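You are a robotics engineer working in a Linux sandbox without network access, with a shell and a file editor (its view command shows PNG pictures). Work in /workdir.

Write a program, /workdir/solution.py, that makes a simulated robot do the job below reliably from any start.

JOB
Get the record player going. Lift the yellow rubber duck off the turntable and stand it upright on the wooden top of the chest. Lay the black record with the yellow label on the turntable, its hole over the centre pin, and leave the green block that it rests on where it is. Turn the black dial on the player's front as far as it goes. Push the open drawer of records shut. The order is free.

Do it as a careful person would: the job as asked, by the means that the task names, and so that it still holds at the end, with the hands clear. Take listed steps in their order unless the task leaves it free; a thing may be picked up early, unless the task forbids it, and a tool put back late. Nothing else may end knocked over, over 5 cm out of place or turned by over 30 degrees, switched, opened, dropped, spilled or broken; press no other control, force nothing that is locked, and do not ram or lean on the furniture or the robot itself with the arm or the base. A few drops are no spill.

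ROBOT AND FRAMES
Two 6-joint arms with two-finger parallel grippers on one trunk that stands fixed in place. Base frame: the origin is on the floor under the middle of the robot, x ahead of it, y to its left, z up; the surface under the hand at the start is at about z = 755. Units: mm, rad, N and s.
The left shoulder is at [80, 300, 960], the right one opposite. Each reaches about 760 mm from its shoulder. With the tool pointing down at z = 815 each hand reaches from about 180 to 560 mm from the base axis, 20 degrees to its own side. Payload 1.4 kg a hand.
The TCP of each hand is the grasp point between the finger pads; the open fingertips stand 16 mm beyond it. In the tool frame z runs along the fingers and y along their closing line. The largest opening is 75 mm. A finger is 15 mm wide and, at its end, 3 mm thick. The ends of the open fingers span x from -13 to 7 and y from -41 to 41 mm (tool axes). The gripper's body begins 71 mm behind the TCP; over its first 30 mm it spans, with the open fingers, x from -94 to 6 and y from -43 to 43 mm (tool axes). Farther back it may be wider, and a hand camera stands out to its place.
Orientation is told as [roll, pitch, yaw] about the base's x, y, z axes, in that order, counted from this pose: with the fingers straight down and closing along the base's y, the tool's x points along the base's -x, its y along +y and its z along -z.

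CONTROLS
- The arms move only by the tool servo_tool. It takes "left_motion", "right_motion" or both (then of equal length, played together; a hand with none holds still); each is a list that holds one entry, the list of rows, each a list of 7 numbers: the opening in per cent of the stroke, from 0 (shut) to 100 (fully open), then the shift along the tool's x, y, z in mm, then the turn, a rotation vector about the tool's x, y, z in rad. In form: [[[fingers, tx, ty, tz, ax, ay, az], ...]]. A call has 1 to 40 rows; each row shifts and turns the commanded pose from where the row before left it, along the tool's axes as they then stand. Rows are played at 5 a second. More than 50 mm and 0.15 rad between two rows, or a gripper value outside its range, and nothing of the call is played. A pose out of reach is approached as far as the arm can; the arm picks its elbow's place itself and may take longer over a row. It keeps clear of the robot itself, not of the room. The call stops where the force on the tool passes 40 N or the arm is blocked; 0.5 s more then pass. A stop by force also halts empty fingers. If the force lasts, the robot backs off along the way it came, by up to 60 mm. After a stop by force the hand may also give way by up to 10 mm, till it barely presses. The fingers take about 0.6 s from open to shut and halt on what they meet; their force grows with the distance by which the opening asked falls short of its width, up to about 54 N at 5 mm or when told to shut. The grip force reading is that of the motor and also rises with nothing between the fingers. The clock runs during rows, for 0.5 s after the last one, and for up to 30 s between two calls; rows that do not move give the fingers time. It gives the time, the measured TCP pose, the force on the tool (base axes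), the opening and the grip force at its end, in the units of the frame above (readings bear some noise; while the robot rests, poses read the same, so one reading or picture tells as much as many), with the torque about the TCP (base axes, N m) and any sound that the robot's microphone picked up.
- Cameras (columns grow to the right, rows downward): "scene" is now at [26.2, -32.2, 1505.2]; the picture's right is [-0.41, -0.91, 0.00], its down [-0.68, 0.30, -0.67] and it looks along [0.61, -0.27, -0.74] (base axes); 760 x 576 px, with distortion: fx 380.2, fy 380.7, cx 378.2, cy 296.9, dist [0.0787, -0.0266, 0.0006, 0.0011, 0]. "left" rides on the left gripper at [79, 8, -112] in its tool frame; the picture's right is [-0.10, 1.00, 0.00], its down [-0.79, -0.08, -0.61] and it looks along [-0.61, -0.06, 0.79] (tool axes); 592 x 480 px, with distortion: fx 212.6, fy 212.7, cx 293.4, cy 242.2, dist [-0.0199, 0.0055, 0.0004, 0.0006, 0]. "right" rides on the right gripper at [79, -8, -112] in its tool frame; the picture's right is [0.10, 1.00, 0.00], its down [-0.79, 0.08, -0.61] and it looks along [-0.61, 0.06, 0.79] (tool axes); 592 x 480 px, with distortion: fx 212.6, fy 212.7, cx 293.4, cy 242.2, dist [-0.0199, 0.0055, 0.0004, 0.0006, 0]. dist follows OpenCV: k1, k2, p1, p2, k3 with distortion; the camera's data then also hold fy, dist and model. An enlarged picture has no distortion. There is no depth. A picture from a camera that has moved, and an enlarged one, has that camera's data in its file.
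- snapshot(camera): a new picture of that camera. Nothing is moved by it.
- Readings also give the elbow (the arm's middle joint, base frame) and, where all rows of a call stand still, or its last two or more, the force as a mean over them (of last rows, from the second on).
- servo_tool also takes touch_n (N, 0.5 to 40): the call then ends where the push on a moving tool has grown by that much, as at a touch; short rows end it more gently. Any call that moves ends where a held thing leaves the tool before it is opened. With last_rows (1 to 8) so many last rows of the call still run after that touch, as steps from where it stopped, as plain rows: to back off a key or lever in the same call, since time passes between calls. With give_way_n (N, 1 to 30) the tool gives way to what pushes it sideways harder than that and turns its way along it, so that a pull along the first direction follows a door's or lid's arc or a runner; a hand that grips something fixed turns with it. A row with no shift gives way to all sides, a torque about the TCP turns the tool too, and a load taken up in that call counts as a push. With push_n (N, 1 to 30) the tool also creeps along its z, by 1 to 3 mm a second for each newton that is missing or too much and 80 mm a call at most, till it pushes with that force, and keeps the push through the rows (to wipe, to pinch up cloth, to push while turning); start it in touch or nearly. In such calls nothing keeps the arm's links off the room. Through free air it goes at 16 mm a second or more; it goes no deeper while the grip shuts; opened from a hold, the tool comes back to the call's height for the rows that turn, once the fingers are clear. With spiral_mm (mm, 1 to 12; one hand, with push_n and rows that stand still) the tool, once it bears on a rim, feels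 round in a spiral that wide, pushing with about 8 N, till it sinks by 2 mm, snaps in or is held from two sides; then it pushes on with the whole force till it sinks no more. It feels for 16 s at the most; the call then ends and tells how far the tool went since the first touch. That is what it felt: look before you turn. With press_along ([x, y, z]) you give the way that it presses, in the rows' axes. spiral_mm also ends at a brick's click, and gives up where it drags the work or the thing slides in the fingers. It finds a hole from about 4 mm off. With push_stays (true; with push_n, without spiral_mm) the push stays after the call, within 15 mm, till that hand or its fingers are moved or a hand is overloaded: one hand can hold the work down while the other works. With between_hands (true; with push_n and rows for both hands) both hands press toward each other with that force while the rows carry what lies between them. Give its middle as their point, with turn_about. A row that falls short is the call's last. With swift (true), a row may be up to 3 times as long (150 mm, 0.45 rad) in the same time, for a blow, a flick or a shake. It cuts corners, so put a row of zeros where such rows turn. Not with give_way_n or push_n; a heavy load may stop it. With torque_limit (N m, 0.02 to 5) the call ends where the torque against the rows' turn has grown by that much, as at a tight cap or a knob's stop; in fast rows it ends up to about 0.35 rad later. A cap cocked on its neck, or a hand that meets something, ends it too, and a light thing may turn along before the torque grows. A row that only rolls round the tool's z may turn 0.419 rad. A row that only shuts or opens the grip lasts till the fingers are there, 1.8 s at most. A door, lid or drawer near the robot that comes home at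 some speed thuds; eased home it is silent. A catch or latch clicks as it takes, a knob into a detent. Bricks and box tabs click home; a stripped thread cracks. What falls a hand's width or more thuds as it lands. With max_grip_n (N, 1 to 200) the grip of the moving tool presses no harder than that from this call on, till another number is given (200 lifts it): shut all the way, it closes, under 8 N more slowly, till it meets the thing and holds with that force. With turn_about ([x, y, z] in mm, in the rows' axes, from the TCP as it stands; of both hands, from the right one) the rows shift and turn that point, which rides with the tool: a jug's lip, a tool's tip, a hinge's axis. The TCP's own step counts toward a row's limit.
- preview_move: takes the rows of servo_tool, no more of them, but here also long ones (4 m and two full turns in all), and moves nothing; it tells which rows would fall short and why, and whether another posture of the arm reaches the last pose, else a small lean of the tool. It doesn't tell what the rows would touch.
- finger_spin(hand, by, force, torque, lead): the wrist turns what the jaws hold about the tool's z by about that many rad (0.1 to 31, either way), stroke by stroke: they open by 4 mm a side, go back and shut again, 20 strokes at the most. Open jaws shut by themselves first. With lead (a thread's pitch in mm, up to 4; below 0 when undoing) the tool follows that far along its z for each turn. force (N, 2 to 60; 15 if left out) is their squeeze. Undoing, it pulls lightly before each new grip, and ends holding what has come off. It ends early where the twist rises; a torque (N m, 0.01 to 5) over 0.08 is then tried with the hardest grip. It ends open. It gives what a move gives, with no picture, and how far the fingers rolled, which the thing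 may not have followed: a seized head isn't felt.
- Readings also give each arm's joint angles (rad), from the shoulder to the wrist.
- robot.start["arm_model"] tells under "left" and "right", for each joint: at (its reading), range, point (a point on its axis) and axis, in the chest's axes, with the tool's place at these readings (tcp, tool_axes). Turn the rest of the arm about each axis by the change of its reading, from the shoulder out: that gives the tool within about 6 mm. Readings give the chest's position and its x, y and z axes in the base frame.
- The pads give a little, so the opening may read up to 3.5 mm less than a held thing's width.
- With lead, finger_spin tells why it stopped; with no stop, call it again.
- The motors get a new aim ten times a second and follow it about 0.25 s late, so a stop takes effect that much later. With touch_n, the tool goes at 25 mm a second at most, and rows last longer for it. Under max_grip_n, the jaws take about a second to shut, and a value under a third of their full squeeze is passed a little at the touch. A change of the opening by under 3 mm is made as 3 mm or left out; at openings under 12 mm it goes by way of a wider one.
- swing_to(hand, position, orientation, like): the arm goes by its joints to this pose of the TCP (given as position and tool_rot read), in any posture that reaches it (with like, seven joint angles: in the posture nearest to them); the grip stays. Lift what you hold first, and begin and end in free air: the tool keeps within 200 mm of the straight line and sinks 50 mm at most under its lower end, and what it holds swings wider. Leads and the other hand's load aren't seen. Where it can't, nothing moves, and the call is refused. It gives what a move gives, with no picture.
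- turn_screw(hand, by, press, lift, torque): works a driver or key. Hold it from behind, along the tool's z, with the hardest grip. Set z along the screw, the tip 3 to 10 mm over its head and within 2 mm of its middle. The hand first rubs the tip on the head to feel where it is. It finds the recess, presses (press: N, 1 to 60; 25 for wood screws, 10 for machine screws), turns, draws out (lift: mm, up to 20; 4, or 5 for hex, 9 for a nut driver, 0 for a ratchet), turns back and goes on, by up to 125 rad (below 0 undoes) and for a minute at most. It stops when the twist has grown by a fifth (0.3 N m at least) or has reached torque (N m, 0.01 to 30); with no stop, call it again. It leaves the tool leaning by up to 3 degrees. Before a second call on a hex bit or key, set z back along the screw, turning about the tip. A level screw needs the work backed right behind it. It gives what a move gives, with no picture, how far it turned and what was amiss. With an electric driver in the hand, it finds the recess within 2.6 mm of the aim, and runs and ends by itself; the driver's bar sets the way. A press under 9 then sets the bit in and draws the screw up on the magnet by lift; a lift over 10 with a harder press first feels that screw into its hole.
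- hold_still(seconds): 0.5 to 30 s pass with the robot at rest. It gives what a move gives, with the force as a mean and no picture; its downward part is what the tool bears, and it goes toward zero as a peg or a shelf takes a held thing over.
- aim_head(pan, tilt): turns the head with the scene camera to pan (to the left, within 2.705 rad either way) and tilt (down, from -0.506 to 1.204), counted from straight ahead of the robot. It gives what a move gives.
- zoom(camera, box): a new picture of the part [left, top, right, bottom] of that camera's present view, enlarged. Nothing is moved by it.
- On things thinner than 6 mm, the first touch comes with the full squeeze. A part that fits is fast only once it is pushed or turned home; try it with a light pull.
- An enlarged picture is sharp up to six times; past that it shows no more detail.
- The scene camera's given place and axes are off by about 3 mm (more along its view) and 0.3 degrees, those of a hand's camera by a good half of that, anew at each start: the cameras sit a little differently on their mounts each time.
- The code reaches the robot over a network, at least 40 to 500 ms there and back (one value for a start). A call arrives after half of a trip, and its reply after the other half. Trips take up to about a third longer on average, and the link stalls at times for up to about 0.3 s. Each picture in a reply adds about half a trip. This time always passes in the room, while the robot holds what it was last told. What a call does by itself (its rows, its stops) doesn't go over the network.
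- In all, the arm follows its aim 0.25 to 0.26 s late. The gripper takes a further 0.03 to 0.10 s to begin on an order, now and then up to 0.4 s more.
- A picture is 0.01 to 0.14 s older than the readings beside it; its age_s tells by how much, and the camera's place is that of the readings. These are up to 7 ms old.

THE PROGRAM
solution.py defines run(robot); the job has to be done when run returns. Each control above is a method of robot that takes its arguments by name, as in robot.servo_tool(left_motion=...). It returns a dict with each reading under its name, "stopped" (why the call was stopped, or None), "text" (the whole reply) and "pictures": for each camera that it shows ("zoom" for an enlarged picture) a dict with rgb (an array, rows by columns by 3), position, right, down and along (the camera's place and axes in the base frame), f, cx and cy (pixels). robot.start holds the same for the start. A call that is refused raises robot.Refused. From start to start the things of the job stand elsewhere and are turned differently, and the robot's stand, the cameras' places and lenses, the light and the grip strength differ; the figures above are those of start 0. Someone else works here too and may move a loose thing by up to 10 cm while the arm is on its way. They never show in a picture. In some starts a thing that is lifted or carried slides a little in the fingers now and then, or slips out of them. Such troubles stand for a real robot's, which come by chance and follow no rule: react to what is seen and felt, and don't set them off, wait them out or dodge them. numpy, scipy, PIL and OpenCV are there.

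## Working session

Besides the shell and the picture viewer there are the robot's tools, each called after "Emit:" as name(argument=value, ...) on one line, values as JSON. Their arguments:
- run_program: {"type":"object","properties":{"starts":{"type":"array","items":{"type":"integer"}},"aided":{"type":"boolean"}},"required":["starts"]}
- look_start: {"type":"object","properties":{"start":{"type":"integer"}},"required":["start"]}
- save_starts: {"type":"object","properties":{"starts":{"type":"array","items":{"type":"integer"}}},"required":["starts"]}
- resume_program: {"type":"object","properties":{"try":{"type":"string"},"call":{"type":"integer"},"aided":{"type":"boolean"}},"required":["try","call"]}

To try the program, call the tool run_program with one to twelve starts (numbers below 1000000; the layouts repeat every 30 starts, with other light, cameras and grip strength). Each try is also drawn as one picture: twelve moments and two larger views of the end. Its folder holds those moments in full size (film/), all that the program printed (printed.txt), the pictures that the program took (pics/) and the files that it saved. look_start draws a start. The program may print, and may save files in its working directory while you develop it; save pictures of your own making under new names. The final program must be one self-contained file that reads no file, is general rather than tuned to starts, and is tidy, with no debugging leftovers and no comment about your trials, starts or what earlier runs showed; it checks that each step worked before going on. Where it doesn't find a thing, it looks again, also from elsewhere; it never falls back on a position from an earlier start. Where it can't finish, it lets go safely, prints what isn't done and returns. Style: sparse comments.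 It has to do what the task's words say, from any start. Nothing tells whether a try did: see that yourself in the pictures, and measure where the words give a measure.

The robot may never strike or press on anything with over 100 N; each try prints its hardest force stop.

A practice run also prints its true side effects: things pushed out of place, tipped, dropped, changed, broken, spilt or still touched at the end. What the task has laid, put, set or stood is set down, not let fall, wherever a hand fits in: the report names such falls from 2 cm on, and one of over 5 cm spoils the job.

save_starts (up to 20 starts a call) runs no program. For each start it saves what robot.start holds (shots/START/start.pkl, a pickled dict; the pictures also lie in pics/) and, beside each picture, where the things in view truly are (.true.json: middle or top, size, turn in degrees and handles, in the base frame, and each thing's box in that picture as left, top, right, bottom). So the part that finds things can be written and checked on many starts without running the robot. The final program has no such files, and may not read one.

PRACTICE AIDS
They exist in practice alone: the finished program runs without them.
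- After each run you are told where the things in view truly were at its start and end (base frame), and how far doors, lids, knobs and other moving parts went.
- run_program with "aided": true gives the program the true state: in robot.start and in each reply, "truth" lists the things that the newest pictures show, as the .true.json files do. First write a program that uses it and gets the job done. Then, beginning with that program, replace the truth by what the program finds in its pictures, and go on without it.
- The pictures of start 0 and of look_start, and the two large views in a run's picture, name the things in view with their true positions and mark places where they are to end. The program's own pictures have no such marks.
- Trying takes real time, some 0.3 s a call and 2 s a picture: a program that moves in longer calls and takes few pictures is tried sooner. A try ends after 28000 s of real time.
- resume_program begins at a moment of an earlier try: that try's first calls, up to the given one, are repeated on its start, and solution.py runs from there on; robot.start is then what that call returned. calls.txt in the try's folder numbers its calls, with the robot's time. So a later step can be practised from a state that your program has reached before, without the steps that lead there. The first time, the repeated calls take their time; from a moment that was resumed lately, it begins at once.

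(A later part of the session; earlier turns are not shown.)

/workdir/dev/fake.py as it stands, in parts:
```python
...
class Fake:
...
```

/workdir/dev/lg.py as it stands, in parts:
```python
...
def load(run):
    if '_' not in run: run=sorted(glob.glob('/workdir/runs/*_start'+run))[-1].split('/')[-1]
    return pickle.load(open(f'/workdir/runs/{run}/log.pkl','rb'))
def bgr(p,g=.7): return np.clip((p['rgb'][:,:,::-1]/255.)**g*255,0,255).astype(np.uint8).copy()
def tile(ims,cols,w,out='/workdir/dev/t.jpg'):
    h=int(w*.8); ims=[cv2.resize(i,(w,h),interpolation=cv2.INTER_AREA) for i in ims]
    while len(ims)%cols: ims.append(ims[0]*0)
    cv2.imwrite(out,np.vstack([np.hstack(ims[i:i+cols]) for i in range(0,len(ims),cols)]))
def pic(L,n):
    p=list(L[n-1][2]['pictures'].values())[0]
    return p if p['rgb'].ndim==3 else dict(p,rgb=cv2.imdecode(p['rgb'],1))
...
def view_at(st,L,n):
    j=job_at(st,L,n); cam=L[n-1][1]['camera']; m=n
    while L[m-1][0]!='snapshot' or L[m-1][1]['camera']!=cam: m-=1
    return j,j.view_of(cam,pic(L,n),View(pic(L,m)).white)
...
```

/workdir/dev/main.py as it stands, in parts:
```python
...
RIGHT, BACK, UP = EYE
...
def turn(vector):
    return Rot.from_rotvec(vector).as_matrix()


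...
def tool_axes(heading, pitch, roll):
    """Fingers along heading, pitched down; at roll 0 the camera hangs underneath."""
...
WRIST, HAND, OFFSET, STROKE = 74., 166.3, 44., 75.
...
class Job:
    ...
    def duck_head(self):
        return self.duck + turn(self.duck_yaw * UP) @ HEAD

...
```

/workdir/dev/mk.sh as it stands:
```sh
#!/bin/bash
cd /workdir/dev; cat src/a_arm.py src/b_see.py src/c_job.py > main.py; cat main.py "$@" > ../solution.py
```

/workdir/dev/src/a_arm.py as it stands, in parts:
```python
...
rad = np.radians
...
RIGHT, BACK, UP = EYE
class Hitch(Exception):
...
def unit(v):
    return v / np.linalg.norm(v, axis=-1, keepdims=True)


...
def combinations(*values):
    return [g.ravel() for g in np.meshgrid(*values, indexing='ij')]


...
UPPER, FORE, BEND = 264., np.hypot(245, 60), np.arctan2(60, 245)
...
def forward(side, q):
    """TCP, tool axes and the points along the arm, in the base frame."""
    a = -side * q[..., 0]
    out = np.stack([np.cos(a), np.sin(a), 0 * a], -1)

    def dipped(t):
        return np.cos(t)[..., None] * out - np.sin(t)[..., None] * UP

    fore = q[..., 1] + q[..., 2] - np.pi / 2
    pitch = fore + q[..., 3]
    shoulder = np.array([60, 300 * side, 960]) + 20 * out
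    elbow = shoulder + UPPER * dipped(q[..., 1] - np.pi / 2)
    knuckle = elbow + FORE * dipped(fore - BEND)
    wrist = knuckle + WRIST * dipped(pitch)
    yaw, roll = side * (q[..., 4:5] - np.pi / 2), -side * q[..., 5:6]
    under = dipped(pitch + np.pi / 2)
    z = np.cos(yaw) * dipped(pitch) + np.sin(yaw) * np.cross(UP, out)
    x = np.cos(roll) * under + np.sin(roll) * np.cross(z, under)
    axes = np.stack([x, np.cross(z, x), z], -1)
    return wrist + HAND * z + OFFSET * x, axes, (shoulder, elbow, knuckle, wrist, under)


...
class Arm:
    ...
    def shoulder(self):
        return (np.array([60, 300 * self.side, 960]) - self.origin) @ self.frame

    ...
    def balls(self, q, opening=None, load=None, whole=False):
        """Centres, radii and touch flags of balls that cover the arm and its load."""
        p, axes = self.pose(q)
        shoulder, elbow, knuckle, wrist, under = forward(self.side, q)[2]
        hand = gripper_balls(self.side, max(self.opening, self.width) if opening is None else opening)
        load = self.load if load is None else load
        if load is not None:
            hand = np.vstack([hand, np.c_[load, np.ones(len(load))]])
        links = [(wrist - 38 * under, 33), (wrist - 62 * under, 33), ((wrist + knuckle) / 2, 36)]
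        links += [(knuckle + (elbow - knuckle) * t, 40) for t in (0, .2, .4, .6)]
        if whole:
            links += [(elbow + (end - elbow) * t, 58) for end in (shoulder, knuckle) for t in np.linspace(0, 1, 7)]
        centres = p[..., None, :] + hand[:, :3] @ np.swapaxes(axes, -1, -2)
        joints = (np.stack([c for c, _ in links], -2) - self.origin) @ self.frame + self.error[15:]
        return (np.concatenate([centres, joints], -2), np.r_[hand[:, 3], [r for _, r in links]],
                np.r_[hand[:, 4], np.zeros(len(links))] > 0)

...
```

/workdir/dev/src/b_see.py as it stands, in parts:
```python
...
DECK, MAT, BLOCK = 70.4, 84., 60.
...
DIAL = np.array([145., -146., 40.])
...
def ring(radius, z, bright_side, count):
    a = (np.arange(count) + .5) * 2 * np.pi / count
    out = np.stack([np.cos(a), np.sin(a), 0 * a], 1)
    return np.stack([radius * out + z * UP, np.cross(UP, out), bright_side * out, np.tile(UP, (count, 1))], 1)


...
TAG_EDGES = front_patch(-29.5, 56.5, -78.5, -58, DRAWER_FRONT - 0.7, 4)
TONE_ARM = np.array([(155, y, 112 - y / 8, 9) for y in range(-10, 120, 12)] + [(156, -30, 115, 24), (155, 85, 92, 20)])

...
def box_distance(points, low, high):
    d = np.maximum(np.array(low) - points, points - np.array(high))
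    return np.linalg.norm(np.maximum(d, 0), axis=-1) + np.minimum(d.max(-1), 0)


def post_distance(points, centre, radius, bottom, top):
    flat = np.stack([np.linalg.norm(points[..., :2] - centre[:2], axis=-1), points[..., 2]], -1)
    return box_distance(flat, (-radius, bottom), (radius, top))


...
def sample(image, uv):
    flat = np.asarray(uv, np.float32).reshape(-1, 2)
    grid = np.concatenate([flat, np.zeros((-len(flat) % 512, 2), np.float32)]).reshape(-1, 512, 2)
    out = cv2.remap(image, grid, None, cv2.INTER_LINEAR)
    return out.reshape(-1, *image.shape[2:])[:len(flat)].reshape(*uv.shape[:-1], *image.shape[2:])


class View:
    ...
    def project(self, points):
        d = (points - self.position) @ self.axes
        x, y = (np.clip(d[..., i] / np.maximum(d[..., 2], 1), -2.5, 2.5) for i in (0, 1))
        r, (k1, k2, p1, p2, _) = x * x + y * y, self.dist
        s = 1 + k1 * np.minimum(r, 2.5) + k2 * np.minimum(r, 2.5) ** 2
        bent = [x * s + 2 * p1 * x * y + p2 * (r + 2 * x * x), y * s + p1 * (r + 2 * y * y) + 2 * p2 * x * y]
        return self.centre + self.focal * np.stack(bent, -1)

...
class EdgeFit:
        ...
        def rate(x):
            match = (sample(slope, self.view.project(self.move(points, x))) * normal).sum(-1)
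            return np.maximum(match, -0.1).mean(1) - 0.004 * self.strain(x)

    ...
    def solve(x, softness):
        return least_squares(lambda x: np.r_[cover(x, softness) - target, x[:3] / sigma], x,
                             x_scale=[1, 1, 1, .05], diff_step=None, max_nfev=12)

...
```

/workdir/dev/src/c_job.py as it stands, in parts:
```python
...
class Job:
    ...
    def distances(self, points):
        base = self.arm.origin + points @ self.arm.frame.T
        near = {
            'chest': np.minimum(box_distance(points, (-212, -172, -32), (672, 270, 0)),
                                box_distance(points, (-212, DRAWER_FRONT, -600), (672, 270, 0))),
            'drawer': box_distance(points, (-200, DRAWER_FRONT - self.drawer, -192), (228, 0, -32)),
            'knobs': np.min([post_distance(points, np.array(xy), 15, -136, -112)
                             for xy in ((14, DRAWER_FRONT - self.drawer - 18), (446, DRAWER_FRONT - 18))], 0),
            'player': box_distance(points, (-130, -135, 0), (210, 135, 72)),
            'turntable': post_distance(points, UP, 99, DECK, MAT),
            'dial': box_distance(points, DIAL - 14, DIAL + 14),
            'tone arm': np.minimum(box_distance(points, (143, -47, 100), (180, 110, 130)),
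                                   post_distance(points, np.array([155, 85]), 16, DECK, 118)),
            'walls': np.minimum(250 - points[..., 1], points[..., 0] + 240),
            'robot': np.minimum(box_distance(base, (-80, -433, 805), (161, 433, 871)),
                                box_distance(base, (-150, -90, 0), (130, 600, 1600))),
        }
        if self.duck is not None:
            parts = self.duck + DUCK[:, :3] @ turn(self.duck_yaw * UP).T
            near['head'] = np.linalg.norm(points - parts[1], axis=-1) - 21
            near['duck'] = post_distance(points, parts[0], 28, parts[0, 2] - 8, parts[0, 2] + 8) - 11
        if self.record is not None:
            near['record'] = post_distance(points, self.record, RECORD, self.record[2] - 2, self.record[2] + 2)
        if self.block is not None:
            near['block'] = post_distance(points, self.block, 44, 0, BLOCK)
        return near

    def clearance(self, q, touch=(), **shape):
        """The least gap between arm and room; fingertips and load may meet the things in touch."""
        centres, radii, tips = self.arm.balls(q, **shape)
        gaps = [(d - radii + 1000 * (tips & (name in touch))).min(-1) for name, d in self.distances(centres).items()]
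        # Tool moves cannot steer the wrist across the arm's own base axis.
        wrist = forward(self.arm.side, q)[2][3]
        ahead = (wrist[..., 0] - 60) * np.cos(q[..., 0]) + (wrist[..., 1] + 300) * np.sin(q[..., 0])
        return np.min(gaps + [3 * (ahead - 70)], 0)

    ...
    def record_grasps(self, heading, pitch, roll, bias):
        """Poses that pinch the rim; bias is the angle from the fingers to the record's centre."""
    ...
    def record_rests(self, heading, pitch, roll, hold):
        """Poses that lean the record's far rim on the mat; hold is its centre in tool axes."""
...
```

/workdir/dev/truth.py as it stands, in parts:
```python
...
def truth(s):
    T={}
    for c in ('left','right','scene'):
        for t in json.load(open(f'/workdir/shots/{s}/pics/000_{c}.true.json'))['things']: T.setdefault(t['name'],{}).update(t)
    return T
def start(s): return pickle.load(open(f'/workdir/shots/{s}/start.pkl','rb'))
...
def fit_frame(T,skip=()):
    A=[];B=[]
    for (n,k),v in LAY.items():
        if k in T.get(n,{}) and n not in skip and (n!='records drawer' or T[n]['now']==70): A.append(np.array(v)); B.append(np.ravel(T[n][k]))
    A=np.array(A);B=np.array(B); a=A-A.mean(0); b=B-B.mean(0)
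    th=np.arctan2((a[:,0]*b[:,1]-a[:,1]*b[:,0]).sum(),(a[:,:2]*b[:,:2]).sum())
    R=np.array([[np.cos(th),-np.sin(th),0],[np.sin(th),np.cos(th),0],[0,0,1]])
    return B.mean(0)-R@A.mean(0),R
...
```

View /workdir/dev/t.jpg

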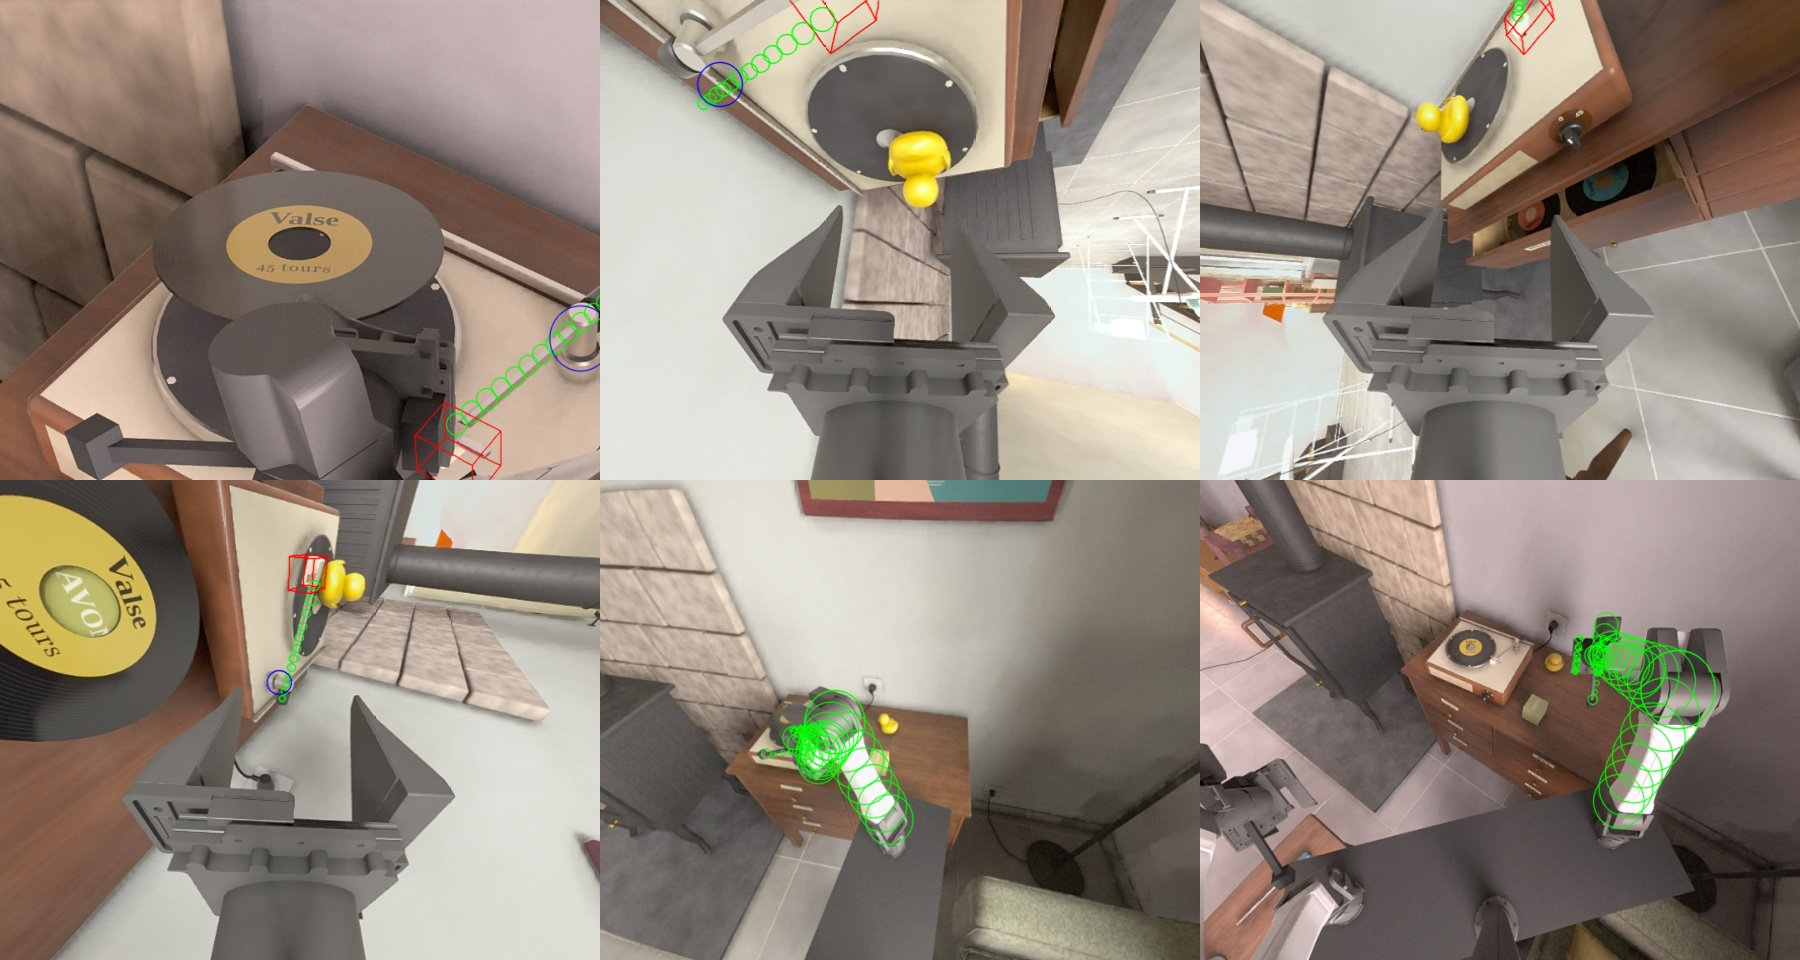

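```bash
cd /workdir/dev; cp -r src src_v2; python - <<'E'
import re
def sub(f,a,b):
    s=open(f).read(); assert s.count(a)==1,(a,s.count(a)); open(f,'w').write(s.replace(a,b))
f='src/a_arm.py'
sub(f,"""    knuckle = elbow + FORE * dipped(fore - BEND)
""","""    hump = elbow + 60 * dipped(fore - np.pi / 2)
    knuckle = hump + 245 * dipped(fore)
""")
sub(f,"(shoulder, elbow, knuckle, wrist, under)","(shoulder, elbow, hump, knuckle, wrist, under)")
sub(f,"shoulder, elbow, knuckle, wrist, under = forward","shoulder, elbow, hump, knuckle, wrist, under = forward")
sub(f,"""        links += [(knuckle + (elbow - knuckle) * t, 40) for t in (0, .2, .4, .6)]
        if whole:
            links += [(elbow + (end - elbow) * t, 58) for end in (shoulder, knuckle) for t in np.linspace(0, 1, 7)]
""","""        links += [(knuckle + (hump - knuckle) * t, 40) for t in (0, .2, .4, .6)]
        if whole:
            links += [(elbow + (shoulder - elbow) * t, 55) for t in np.linspace(0, 1, 7)]
            links += [(hump, 58), (hump + (knuckle - hump) * .2, 52)]
""")
f='src/b_see.py'
sub(f,"""TONE_ARM = np.array([(155, y, 112 - y / 8, 9) for y in range(-10, 120, 12)] + [(156, -30, 115, 24), (155, 85, 92, 20)])""",
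"""TONE_ARM = np.array([(155, y, 125 - 0.24 * y, 8) for y in range(-50, 120, 11)]
                    + [(155, -67, 133, 17), (172, -67, 136, 12), (155, 85, 92, 22)])""")
f='src/c_job.py'
sub(f,"""np.minimum(box_distance(points, (143, -47, 100), (180, 110, 130)),
                                   post_distance(points, np.array([155, 85]), 16, DECK, 118)),""",
"""np.min([box_distance(points, (145, -81, 120), (183, -52, 146)),
                                box_distance(points + 0.24 * points[..., 1:2] * UP, (149, -55, 119), (161, 118, 131)),
                                post_distance(points, np.array([155, 85]), 16, DECK, 118)], 0),""")
sub(f,"forward(self.arm.side, q)[2][3]","forward(self.arm.side, q)[2][4]")
E
cat > sub.py <<'E'
def sub(f,a,b):
    f='/workdir/dev/'+f; s=open(f).read(); assert s.count(a)==1,(a,s.count(a)); open(f,'w').write(s.replace(a,b))
E
./mk.sh hook.py; cat > q4.py <<'E'
from fake import *
Job.best=staticmethod(_b) if False else Job.best
def setup(n):
    T=truth(n); o,Rp=fit_frame(T); r=Fake(n); j=Job(r); j.arm.origin=j.spare.origin=o; j.arm.frame=j.spare.frame=Rp; j.drawer=0.; j.eye=(np.array(r.start['pictures']['scene']['position'])-o)@Rp
    j.record=j.block=np.array([340,-60,61.]); j.duck=(np.array(T['rubber duck']['centre'])-o)@Rp-[0,0,37.5]; j.duck_yaw=np.radians(T['rubber duck']['yaw'])-np.arctan2(Rp[1,0],Rp[0,0])
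    return j
def beside(j,q,targets):
    centres, radii, _ = j.arm.balls(q, whole=True,opening=2,load=np.zeros((0,4)))
    ahead = centres - j.eye; u=unit(targets-j.eye)
    along=ahead@u
    return (np.sqrt(np.maximum((ahead**2).sum(-1)-along**2,0))-radii).min(-1)
if __name__=='__main__':
  for n in ss:
    j=setup(n); print(n,'sh',j.arm.shoulder.round(),'eye',j.eye.round(),end=' '); j.duck=np.array([330,140,0.])
    heading, pitch, lean = combinations(rad(np.arange(20, 240, 3)), rad(np.arange(2, 14, 1.5)), rad([-4, 0, 4]))
    for side in (-np.pi/2,np.pi/2):
        best=[]
        for bias in rad(np.arange(-30,61,15)):
            g=j.record_grasps(heading,pitch,side+lean,bias+0*lean)[3]
            p,ax,m=j.record_rests(heading,pitch,side+lean,74*np.array([np.sin(bias),0,np.cos(bias)])); i=m.argmax()
            best.append((g.max()+m.max(),g.max(),m.max(),d(bias),d(heading[g.argmax()]),d(heading[i]),d(pitch[i]),beside(j,j.arm.solve(p[i]+20*UP,ax[i])[0],120*UP)))
        print('|',np.round(np.clip(max(best)[1:],-999,999)).astype(int),end=' ')
    print()
E
python q4.py
```

```text
0 sh [ 644. -420.  205.] eye [ 459. -616.  750.] | [ 18  13   0  92 125  10  28] | [ 18  13  15 167 101  10  27] 
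1 sh [ 671. -314.  208.] eye [ 498. -542.  738.] | [ 14  12  15 110 128  10  30] | [ 12  13 -15 179 110  10  39] 
2 sh [ 419. -303.  201.] eye [ 461. -553.  733.] | [ -3  13 -30 167  98  10 -39] | [ -8  13 -15  50 110  10 -47] 
3 sh [ 691. -319.  201.] eye [ 517. -529.  740.] | [ 15   5   0 107 128   8  31] | [ 15  11   0 179 110   8  34] 
4 sh [ 664. -339.  210.] eye [ 479. -551.  752.] | [ 15  13   0 104 125  10  29] | [ 13  13   0 176 107  10  32] 
5 sh [ 523. -317.  209.] eye [ 580. -556.  745.] | [ 10  18   0  74 101   8 -11] | [ 19  12  15  71 104   8 -52] 
6 sh [ 654. -340.  207.] eye [ 494. -560.  730.] | [ 15  13  30 104 131  10  37] | [ 14  13   0 173 107  10  31] 
7 sh [ 667. -312.  197.] eye [ 495. -544.  727.] | [ 14  13  15 110 128  10  30] | [ 14  11   0 176 107   8  34] 
8 sh [ 638. -346.  210.] eye [ 458. -556.  749.] | [ 14  13  30 104 128  10  38] | [ 13  13   0 170 107  10  31] 
9 sh [ 611. -387.  202.] eye [ 424. -592.  736.] | [ 17  13  45  95 128  10  47] | [ 15  14   0 164 101   8  34] 
10 sh [ 351. -585.  197.] eye [  38. -581.  739.] | [ 14  18   0 140  92   8  37] | [ 22  18   0 131  92   8  37] 
11 sh [ 665. -190.  202.] eye [ 522. -433.  734.] | [  5  13  30 104 131  10  43] | [  8  10 -30 218 125  10  42] 
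12 sh [ 636. -369.  195.] eye [ 451. -575.  734.] | [ 16  13  30 101 128  10  37] | [ 15  13   0 167 107  10  30] 
13 sh [ 630. -374.  204.] eye [ 445. -583.  747.] | [ 17  12  45  98 131  10  46] | [ 15  13   0 167 107  10  30] 
14 sh [ 596. -342.  201.] eye [ 433. -563.  739.] | [ 12  15   0 101 107   8  35] | [ 10  12  15 164 104   8  31] 
15 sh [ 416. -320.  205.] eye [ 471. -555.  746.] | [ -3  15 -15 167  98   8 -25] | [  6  -2  45 155  95   8 -44] 
16 sh [ 628. -322.  203.] eye [ 505. -555.  735.] | [ 13  13  30 107 125  10  41] | [ 12  11   0 170 107   8  34] 
17 sh [ 677. -378.  203.] eye [ 476. -590.  743.] | [ 17   5   0 101 128   8  30] | [ 17  12   0 173 110  10  30] 
18 sh [ 384. -299.  210.] eye [ 427. -541.  748.] | [-16  13 -30 164  98  10 -49] | [  1 -28  60 152  89   6 -40] 
20 sh [ 614. -393.  194.] eye [ 461. -595.  739.] | [ 17  13  30  95 125  10  38] | [ 15  14   0 164 101   8  34] 
21 sh [ 450. -335.  194.] eye [ 508. -566.  742.] | [ -1  18   0 173  98   8  -4] | [  6  13 -15  59 107  10 -41] 
22 sh [ 665. -325.  201.] eye [ 501. -558.  730.] | [ 15  13   0 107 125  10  28] | [ 14  11   0 176 107   8  33] 
23 sh [ 632. -333.  209.] eye [ 470. -553.  741.] | [ 16  12  45 104 131  10  48] | [ 13  13   0 170 107  10  31] 
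24 sh [ 585. -379.  204.] eye [ 448. -615.  739.] | [ 16  13  45  95 122  10  50] | [ 13  14   0 161 101   8  33] 
25 sh [ 622. -359.  193.] eye [ 428. -555.  742.] | [ 15  13  30 101 125  10  39] | [ 14  13   0 167 107  10  31] 
26 sh [ 587. -366.  206.] eye [ 430. -583.  737.] | [ 12  16  15  98 110   8  39] | [ 13  13   0 161 107  10  30] 
27 sh [ 445. -350.  200.] eye [ 488. -587.  743.] | [  1  18  15 176  98   8  -2] | [  8  13  15 161 101  10 -41] 
28 sh [ 661. -320.  208.] eye [ 506. -534.  743.] | [ 14  13  30 107 131  10  38] | [ 12  13 -15 176 110  10  40] 
29 sh [ 414. -357.  210.] eye [ 488. -589.  749.] | [ -2  18   0 167  98   8  -9] | [  7  11  30 155  95   8 -43] 
```

```bash
cd /workdir/dev; python lg.py 010_start21 3 560 104 108 114 119 122 123; grep -A40 "best the dial" ../runs/010_start21/dev.txt | grep "#1[012]" | cut -c1-170 | head -28
```

```text
  #100 t172 grip<turn_dial 1 p [ 582.8 -132.2  125.8] F [-2 -2  0] T [ 5 -2  0] w 45.9 0 q [-200   29  191  120  157    0]  
  #101 t180 go<turn_dial 40 p [  73.2 -223.8   59.9] F [-4  1  1] T [-8 -1 -5] w 45.9 0 q [  3  65 166  92 234 173]  
  #102 t183 go<turn_dial 8 p [ 148.5 -211.4   37.7] F [-1  1 -1] T [-6  2 -6] w 45.9 0 q [ 15  90 166 124 276 172]  
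  #103 snapshot right sight_player<turn_dial 
  #104 zoom right turn_dial<_run_module_as_main 
  #105 t185 line<turn_dial 4 p [ 145.8 -187.1   38.6] F [-4 -3 -1] T [-5  1 -8] w 45.9 0 q [  8  87 170 110 280 159]  
  #106 t185 settle<line<turn_dial 1 p [ 146.4 -185.9   40.7] F [-4 -3 -1] T [ 1  1 -1] w 45.9 0 q [  8  85 172 107 280 157]  
  #107 snapshot right sight_player<turn_dial 
  #108 zoom right turn_dial<_run_module_as_main 
  #109 t187 line<turn_dial 2 p [ 145.5 -181.2   38.3] F [-4 -3 -1] T [-5  4 -7] w 45.9 0 q [  7  85 173 103 280 153]  
  #110 t188 settle<line<turn_dial 1 p [ 146.  -181.    39.1] F [-2 -1 -2] T [-3  0 -7] w 45.9 0 q [  6  85 173 103 280 153]  
  #111 t190 line<turn_dial 8 p [ 145.6 -162.3   38.6] F [-4 -3 -3] T [-9  1 -4] w 45.9 0 q [  2  83 177  90 282 140]  
  #112 t190 settle<line<turn_dial 1 p [ 146.5 -159.8   40. ] F [-4 -3 -3] T [-6  3 -6] w 45.9 0 q [  1  82 177  89 282 138]  
  #113 t192 grip<turn_dial 1 p [ 145.5 -159.3   41.1] F [2 2 0] T [-19  -3  12] w 25.5 29 q [  1  82 177  89 283 139]  
  #114 snapshot right turn_dial<_run_module_as_main  TRUE dial 1
  #115 t195 turn_dial 10 p [ 144.5 -159.7   40. ] F [-6 -3  0] T [  2  -4 -20] w 25.5 29 q [  0  63 207  41 280 135]  
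  #116 t198 turn_dial 10 p [ 143.9 -159.6   39.6] F [-5 -1  0] T [  9 -16  -1] w 25.5 28 q [ -1  51 235 -10 274 135]  
  #117 t201 turn_dial 10 p [ 141.7 -163.2   39.2] F [ 1  2 -2] T [-19   3  35] w 8.9 40 q [ -2  52 258 -65 269 141] stopped in row 10 (right hand): the held thing left th
  #118 t204 turn_dial 14 p [ 143.7 -161.4   39. ] F [-3 -3  2] T [  2 -10 -41] w 8.9 40 q [  -5   70  272 -126  264  144]  
  #119 snapshot right turn_dial<_run_module_as_main  TRUE record [  2 -39  91] y-2 t6 TRUE dial 48
  #120 t205 grip<turn_dial 1 p [ 146.  -160.8   37.7] F [ 0 -1  1] T [-4 -1  2] w 44.0 0 q [  -5   70  272 -125  265  144]  
  #121 t207 line<turn_dial 6 p [ 143.2 -200.3   41.6] F [0 0 0] T [-3 -2  0] w 44.0 0 q [ 12  62 271 -97 279 166]  
  #122 snapshot right sight_player<turn_dial  TRUE record [-40  -3  91] y-89 t6
  #123 zoom right turn_dial<_run_module_as_main  TRUE record [-23  33  91] y-149 t6
  #124 t217 park<survey 40 p [465.7  16.6 133.9] F [-2 -5 -2] T [ 8 10 -2] w 44.0 0 q [-162   27  187   78  130   20]  
  #125 t219 park<survey 8 p [ 584.7 -131.8  126.2] F [-4 -3  0] T [ 8  1 -6] w 44.0 0 q [-200   30  190  121  158    0]  
  #126 snapshot scene survey  TRUE record [-39  -7  91] y-84 t6
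  #127 zoom scene survey  TRUE record [38 10 91] y100 t6
```

View /workdir/dev/t.jpg

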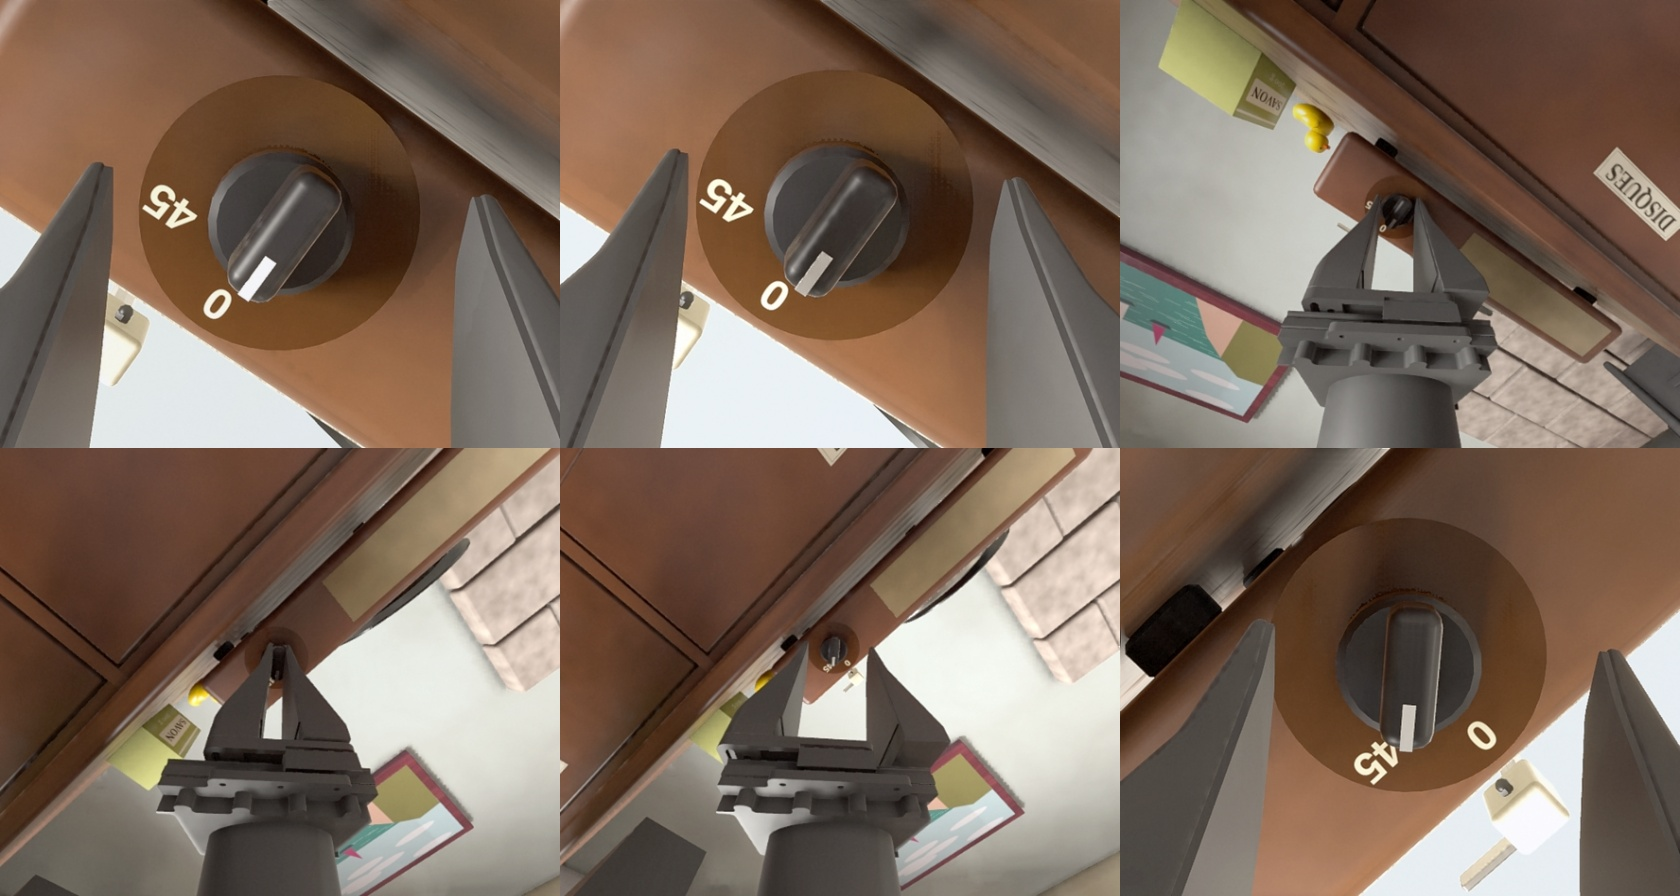

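```bash
cd /workdir/dev; cat > q5.py <<'E'
from q4 import *
for n in ss:
    j=setup(n); print(n,'duck',j.duck[:2].round(),round(d(j.duck_yaw))%360,end=' ')
    head=j.duck_head(); out=head-j.arm.shoulder
    swing, pitch, roll = combinations(rad(np.arange(-48, 49, 8)), rad(np.arange(8, 72, 3)), rad(np.arange(-42, 43, 12)))
    axes = tool_axes(np.arctan2(out[1], out[0]) + swing, pitch, roll)
    beak = np.abs(axes[:, :, 1] @ turn(j.duck_yaw * UP)[:, 0])
    print('dist %.0f'%np.hypot(*out[:2]),end=' ')
    for short in (0,8):
        h=head-short*axes[...,2]
        m=j.rate([(h - 50 * axes[..., 2], axes), (h, axes)], ('head', 'duck'), opening=STROKE); i=m.argmax(); print('[%.0f p%.0f r%.0f b%.1f]'%(m[i],d(pitch[i]),d(roll[i]),beak[i]),end=' ')
    j.duck=np.array([330,140,0.]); j.record=85*UP
    tilts = rad(np.arange(-60, 61, 7.5))
    for r0 in (0,180):
        roll, first, last = combinations(rad(r0+np.array([-5,0,5])), tilts, tilts)
        def poses(done, back=0., i=slice(None)):
            tilt = first[i] + done * (last[i] - first[i])
            axes = turn(np.multiply.outer(roll[i] + done * rad(74), BACK)) @ tool_axes(np.pi / 2, tilt, 0)
            tips = 16 * axes[..., 1, 2] + np.maximum(7 * axes[..., 1, 0], -13 * axes[..., 1, 0])
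            return DIAL + np.multiply.outer(5 - tips - back, BACK), axes
        stages = [poses(0, 45)] + [poses(done) for done in np.linspace(0, 1, 5)] + [poses(1, 35)]
        m = j.rate(stages, ('dial', 'player'), 18, opening=40); m2=m - 25 * np.abs(last - first) - 15 * (first ** 2 + last ** 2); i=m2.argmax()
        print('| %.0f r%.0f %.0f %.0f'%(m[i],d(roll[i]),d(first[i]),d(last[i])),end=' ')
    print()
E
python q5.py
```

```text
0 duck [37. 24.] 219 dist 757 [-10 p14 r42 b0.7] [-10 p11 r42 b0.7] | 32 r-5 15 15 | 19 r185 -30 -30 
1 duck [47.  7.] 121 dist 715 [15 p29 r30 b0.0] [22 p17 r18 b0.6] | 26 r5 22 22 | 21 r185 -38 -38 
2 duck [-30. -18.] 40 dist 527 [35 p23 r6 b0.8] [35 p20 r18 b0.8] | -inf r-5 -60 -60 | 3 r175 -15 -15 
3 duck [ 40. -20.] 246 dist 716 [24 p11 r30 b0.6] [29 p20 r-6 b1.0] | 18 r5 30 30 | 16 r185 -53 -45 
4 duck [ 20. -46.] 359 dist 694 [35 p26 r-6 b0.6] [35 p17 r-30 b0.5] | 28 r5 15 15 | 29 r185 -38 -38 
5 duck [-2. 57.] 76 dist 650 [35 p29 r6 b0.4] [35 p29 r6 b0.4] | -inf r-5 -60 -60 | 25 r175 -22 -22 
6 duck [ -9. -41.] 254 dist 726 [28 p14 r18 b0.8] [35 p8 r18 b0.7] | 32 r0 22 22 | 28 r185 -30 -30 
7 duck [ 37. -10.] 296 dist 687 [32 p23 r-6 b0.3] [34 p20 r-18 b0.2] | 28 r5 22 22 | 24 r185 -38 -38 
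8 duck [45. -7.] 240 dist 683 [35 p26 r-6 b0.9] [35 p17 r30 b0.5] | 31 r-5 15 15 | 27 r185 -22 -22 
9 duck [-54.  13.] 92 dist 785 [-inf p8 r-42 b0.2] [-inf p8 r-42 b0.2] | 30 r-5 15 15 | 27 r185 -30 -30 
10 duck [  4. -38.] 222 dist 646 [35 p8 r-18 b0.6] [35 p8 r-30 b0.5] | 17 r-5 30 45 | -inf r175 -60 -60 
11 duck [45. 15.] 163 dist 669 [28 p23 r6 b0.7] [35 p38 r-30 b0.4] | 19 r5 53 38 | 16 r185 -60 -45 
12 duck [15. 36.] 36 dist 736 [17 p20 r42 b0.7] [18 p17 r42 b0.7] | 31 r-5 15 15 | 27 r185 -22 -22 
13 duck [-37.   1.] 358 dist 751 [20 p17 r42 b0.6] [27 p17 r42 b0.6] | 31 r-5 15 15 | 27 r185 -22 -22 
14 duck [-6. 45.] 319 dist 700 [35 p26 r30 b0.3] [35 p23 r30 b0.5] | 30 r-5 15 15 | 27 r185 -22 -22 
15 duck [-37.  -4.] 239 dist 552 [35 p20 r-30 b0.7] [35 p17 r-30 b0.7] | -inf r-5 -60 -60 | -inf r175 -60 -60 
16 duck [47. 21.] 102 dist 685 [29 p26 r18 b0.2] [32 p32 r-30 b0.9] | 32 r-5 22 22 | 27 r185 -22 -22 
17 duck [ 21. -27.] 186 dist 757 [-23 p8 r-30 b0.5] [2 p17 r30 b0.8] | 31 r5 15 15 | 22 r185 -30 -30 
18 duck [-7. 42.] 45 dist 518 [35 p29 r6 b0.7] [35 p26 r30 b0.4] | -inf r-5 -60 -60 | -inf r175 -60 -60 
20 duck [ 36. -42.] 182 dist 689 [35 p23 r-6 b0.8] [35 p20 r-6 b0.9] | 31 r-5 15 15 | 25 r185 -30 -30 
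21 duck [-20. -30.] 170 dist 575 [35 p20 r-30 b0.8] [35 p17 r-30 b0.8] | -inf r-5 -60 -60 | -inf r175 -60 -60 
22 duck [54. 14.] 274 dist 690 [30 p23 r6 b1.0] [35 p29 r-6 b1.0] | 31 r5 22 22 | 27 r185 -38 -38 
23 duck [38.  8.] 261 dist 680 [35 p29 r6 b0.7] [35 p26 r30 b0.2] | 32 r-5 22 22 | 27 r185 -22 -22 
24 duck [ -8. -48.] 189 dist 692 [35 p23 r-6 b0.9] [35 p11 r-6 b1.0] | 22 r-5 15 15 | 28 r175 -30 -30 
25 duck [45. 21.] 9 dist 679 [34 p29 r-6 b0.4] [35 p32 r-18 b0.4] | 31 r-5 15 15 | 27 r185 -22 -22 
26 duck [-15. -41.] 235 dist 687 [35 p20 r6 b0.9] [35 p8 r18 b0.7] | 23 r-5 15 15 | 26 r180 -22 -22 
27 duck [-37. -10.] 142 dist 606 [35 p23 r-18 b0.6] [35 p20 r-18 b0.6] | -inf r-5 -60 -60 | -inf r175 -60 -60 
28 duck [26. 24.] 118 dist 735 [13 p20 r30 b0.1] [20 p14 r30 b0.0] | 29 r5 22 22 | 28 r185 -38 -38 
29 duck [ 20. -42.] 274 dist 494 [35 p8 r-30 b0.1] [35 p8 r-30 b0.1] | -inf r-5 -60 -60 | -inf r175 -60 -60 
```

```bash
cd /workdir/dev; grep -n "duck" ../runs/010_start10/dev.txt | tail -8 | cut -c1-150; cat > q3.py <<'E'
from lg import *
ims=[]
st,L=load('010_start10'); n=max(i for i,l in enumerate(L,1) if l[0]=='snapshot' and 'sight_duck' in l[3])
j,v=view_at(st,L,n); u=v.project(j.duck+35*UP).astype(int)
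cr=lambda im:im[max(u[1]-80,0):u[1]+80,u[0]-100:u[0]+100]
ims+=[cr(bgr(pic(L,n),1)),cr(np.dstack([np.clip(v.yellow*255,0,255),np.clip(v.yellow*255,0,255),np.clip(v.yellow*255+80*(v.free<1),0,255)]).astype(np.uint8))]
st,L=load('010_start21'); ims.append(bgr(pic(L,55))[170:410,230:530])
st,L=load('010_start7'); ims.append(bgr(pic(L,62))[170:410,230:530]); 
j,v=view_at(st,L,90); u=v.project(MAT*UP).astype(int); im=cv2.resize(bgr(pic(L,90))[u[1]-32:u[1]+32,u[0]-40:u[0]+40],None,fx=8,fy=8,interpolation=cv2.INTER_CUBIC)
for z in (84,88,92,96): cv2.circle(im,tuple(((v.project(z*UP)-u+[40,32]+.5)*8).astype(int)),3,(0,0,255),-1)
for p in ring(18,84,1,24)[:,0]: cv2.circle(im,tuple(((v.project(p)-u+[40,32]+.5)*8).astype(int)),2,(0,255,0),-1)
ims.append(im); ims.append(bgr(pic(L,111)))
tile(ims,3,500)
E
python q3.py; python - <<'E'
import sys; sys.path.insert(0,'/workdir/dev')
from truth import *
print({(tuple(truth(s)['record player dial']['shut_open']),tuple(truth(s)['rubber duck']['size'])) for s in ss})
E
```

```text
59:  #37 t70 grip<move_duck 1 p [405.2 -87.8 171.5] F [ 1  1 -1] T [ 5 -1 -1] w 74.2 0 q [  0  30 190  -1 157   0]  
60:best the duck 24
61:duck_grasp az 96 pitch 38 yz 9.4 
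62:  #38 t74 go<reach_for_duck<move_duck 16 p [  -4.8 -111.9  217.7] F [-2  4  2] T [ -9 -10  11] w 74.2 0 q [ 85  70 108  53 207  67]  
64:  #39 snapshot right sight_player<sight_duck<reach_ 
67:fit_duck 0.72 [  2.2 -38.6  83. ] 206 
68:find_duck 0.73 [  2.  -41.3  83.8] 210 
69:HITCH the duck is not where it was
{((0.0, 60.0), (86.0, 68.0, 75.0))}
```

View /workdir/dev/t.jpg

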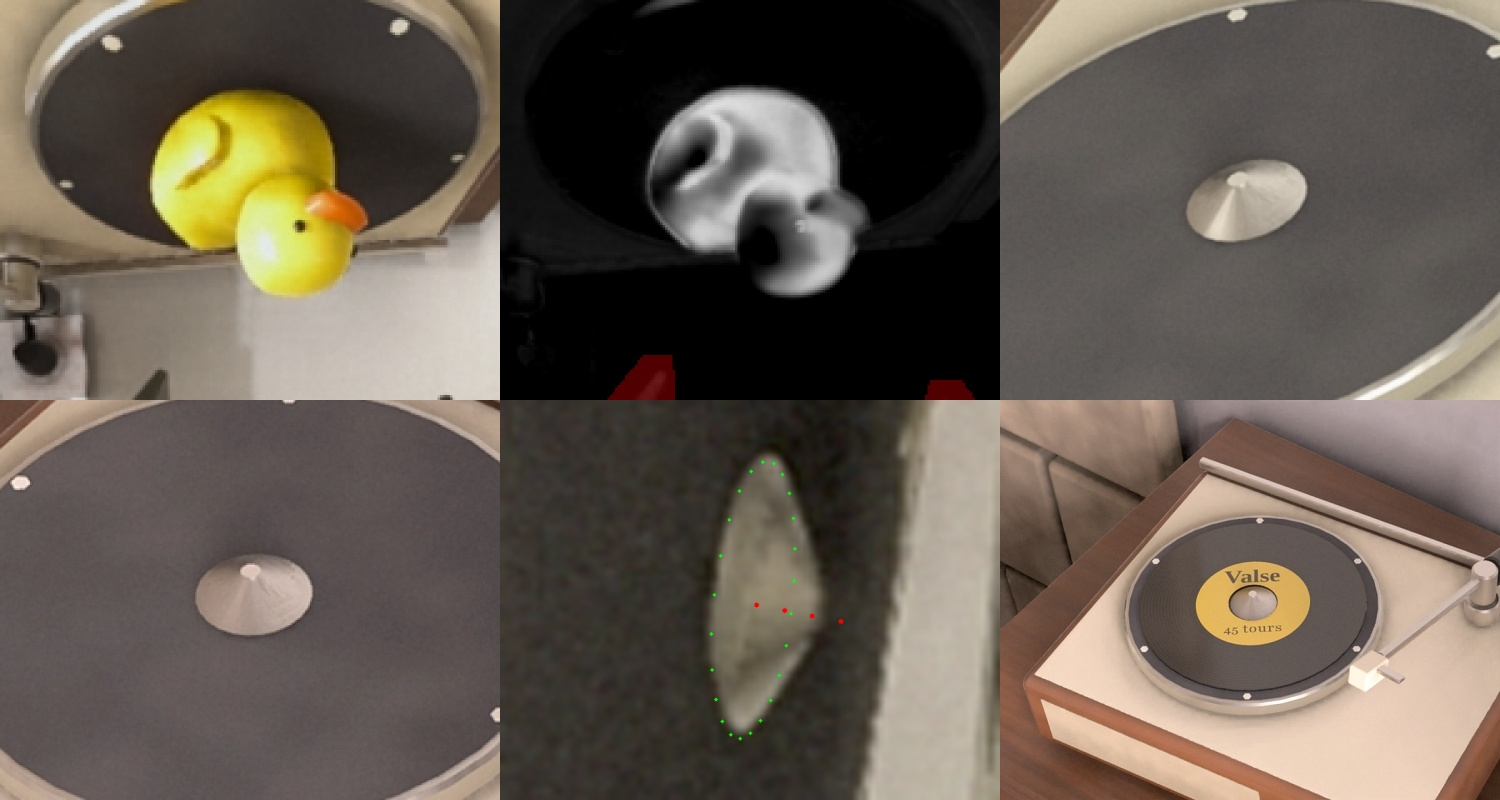

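```bash
cd /workdir; for s in 7 10 21; do grep -A28 "best the drawer" runs/010_start$s/dev.txt | grep "drawer\|^go" | sed 's/T \[.*q \[/q [/; s/<shut_drawer//' | awk 'NR<8 || NR%3==0 || /TRUE/' | cut -c1-130; echo; done
```

```text
best the drawer 54
  #15 t32 grip 1 p [253.   19.3 285.9] F [ 6 -8 -6] q [ -8  80  56 117  88 -31]  
  #16 t42 go 40 p [  48.1 -344.8 -180.2] F [-3 -1 -3] q [102 166 108 -68 237  92]  
  #17 t44 go 6 p [  77.2 -282.8 -143.5] F [-1  0  1] q [103 170  97 -65 285  55]  
go [  77.9 -281.1 -147.2] az 120 pitch 10 yz 0.0 
  #18 snapshot right shut_drawer<_run_module_as_mai 
  #19 t47 line 13 p [  71.7 -220.8 -157.1] F [ 4 -8  2] q [ 89 170 109 -95 261  34]  
  #21 t50 urge 2 p [  71.3 -215.2 -157.3] F [ 0 -8  0] q [ 88 170 110 -96 259  34]  
  #24 t53 urge 2 p [  71.8 -203.7 -158. ] F [ 7 -9  6] q [ 85 171 110 -97 257  31]  
  #27 t57 urge 2 p [  70.8 -190.1 -157.5] F [10 -9  8] q [ 83 171 109 -98 255  30]  
  #30 t60 urge 2 p [  70.1 -173.8 -157.7] F [ 2 -6  4] q [  79  172  108 -100  252   27]  
  #33 t64 urge 2 p [  67.7 -170.6 -158.5] F [  5 -10   5] q [  78  173  107 -101  250   26]  
  #35 snapshot right shut_drawer<_run_module_as_mai  TRUE drawer -0
  #36 t68 line 6 p [  79.8 -234.5 -150.6] F [5 2 2] q [ 94 171 104 -84 276  42]  

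best the drawer 38
  #15 t27 grip 1 p [  82.9 -168.9  321.6] F [-5  7  5] q [ 76  66  57 130 172 -33]  
  #16 t38 go 40 p [ 225.6 -323.4  -92. ] F [1 3 2] q [ 95  98 204  19 216 -43]  
  #17 t40 go 9 p [ 107.1 -275.4 -136.6] F [ 3 -1  5] q [105 112 197 -39 206 -70]  
go [ 110.  -276.7 -136.9] az 90 pitch 55 yz -35.0 [1.6s]
  #18 snapshot right shut_drawer<_run_module_as_mai 
  #19 t44 line 13 p [ 111.1 -210.6 -152.6] F [  0 -11   6] q [ 89 122 169 -18 194 -86]  
  #21 t46 urge 2 p [ 111.9 -205.3 -153. ] F [  2 -11   7] q [ 88 123 167 -15 193 -87]  
  #24 t49 urge 2 p [ 112.3 -188.9 -153.6] F [ 3 -8  5] q [ 85 125 161 -14 192 -90]  
  #27 t52 urge 2 p [ 112.7 -176.8 -153.1] F [  5 -12   6] q [ 83 126 157 -12 192 -91]  
  #29 snapshot right shut_drawer<_run_module_as_mai  TRUE drawer 0
  #30 t55 line 6 p [ 112.7 -239.9 -139.8] F [-1  1 -3] q [ 97 116 187 -34 203 -78]  

best the drawer 62
  #15 t37 grip 1 p [319.8  -8.  193.8] F [-1 -3  0] q [-149   38  185   85   48   23]  
  #16 t46 go 40 p [  37.5 -382.  -104.2] F [6 2 2] q [ 31 133 102  95 174 -22]  
  #17 t50 go 15 p [  65.9 -282.9 -111.3] F [-1 -1  0] q [ 40 165 101 106 266 -89]  
go [  70.  -282.  -113.2] az 90 pitch 25 yz -0.0 
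  #18 snapshot right shut_drawer<_run_module_as_mai 
  #19 t56 line 26 p [  69.1 -197.8 -114.9] F [ -2 -10  -5] q [  19  149  142   40  273 -138]  
  #21 t57 urge 2 p [  69.6 -184.1 -115.2] F [-2 -5 -3] q [  16  149  144   32  273 -143]  
  #24 t60 urge 2 p [  69.  -178.5 -115.3] F [ 1 -9 -1] q [  14  148  146   26  274 -148]  
  #26 snapshot right shut_drawer<_run_module_as_mai  TRUE drawer -0
  #27 t64 line 10 p [  68.9 -238.2 -112.3] F [3 3 3] q [  30  156  123   76  270 -109]  
```

```bash
cd /workdir/dev; cat > q3.py <<'E'
from lg import *
ims=[]
st,L=load('010_start21')
for y in (-160,-135.5):
  for n in (104,108,123):
    j,v=view_at(st,L,n); s=20 if y<-150 else 32
    x,z=np.meshgrid(np.linspace(-s*1.25,s*1.25,500),np.linspace(s,-s,400))
    im=sample(bgr(pic(L,n)),v.project(np.stack([145+x,0*x+y,40+z],-1))).copy()
    for k in range(-15,16,5):
        for m in range(-15,16,5): cv2.circle(im,(int(250+k*200/s),int(200+m*200/s)),1+(k==m==0),(0,255,0),-1)
    ims.append(im); print(v.position)
tile(ims,3,500)
E
python q3.py
```

```text
[ 168.9 -344.2   17.1]
[ 169.  -319.8   17.7]
[ 125.9 -333.5   16.2]
[ 168.9 -344.2   17.1]
[ 169.  -319.8   17.7]
[ 125.9 -333.5   16.2]
```

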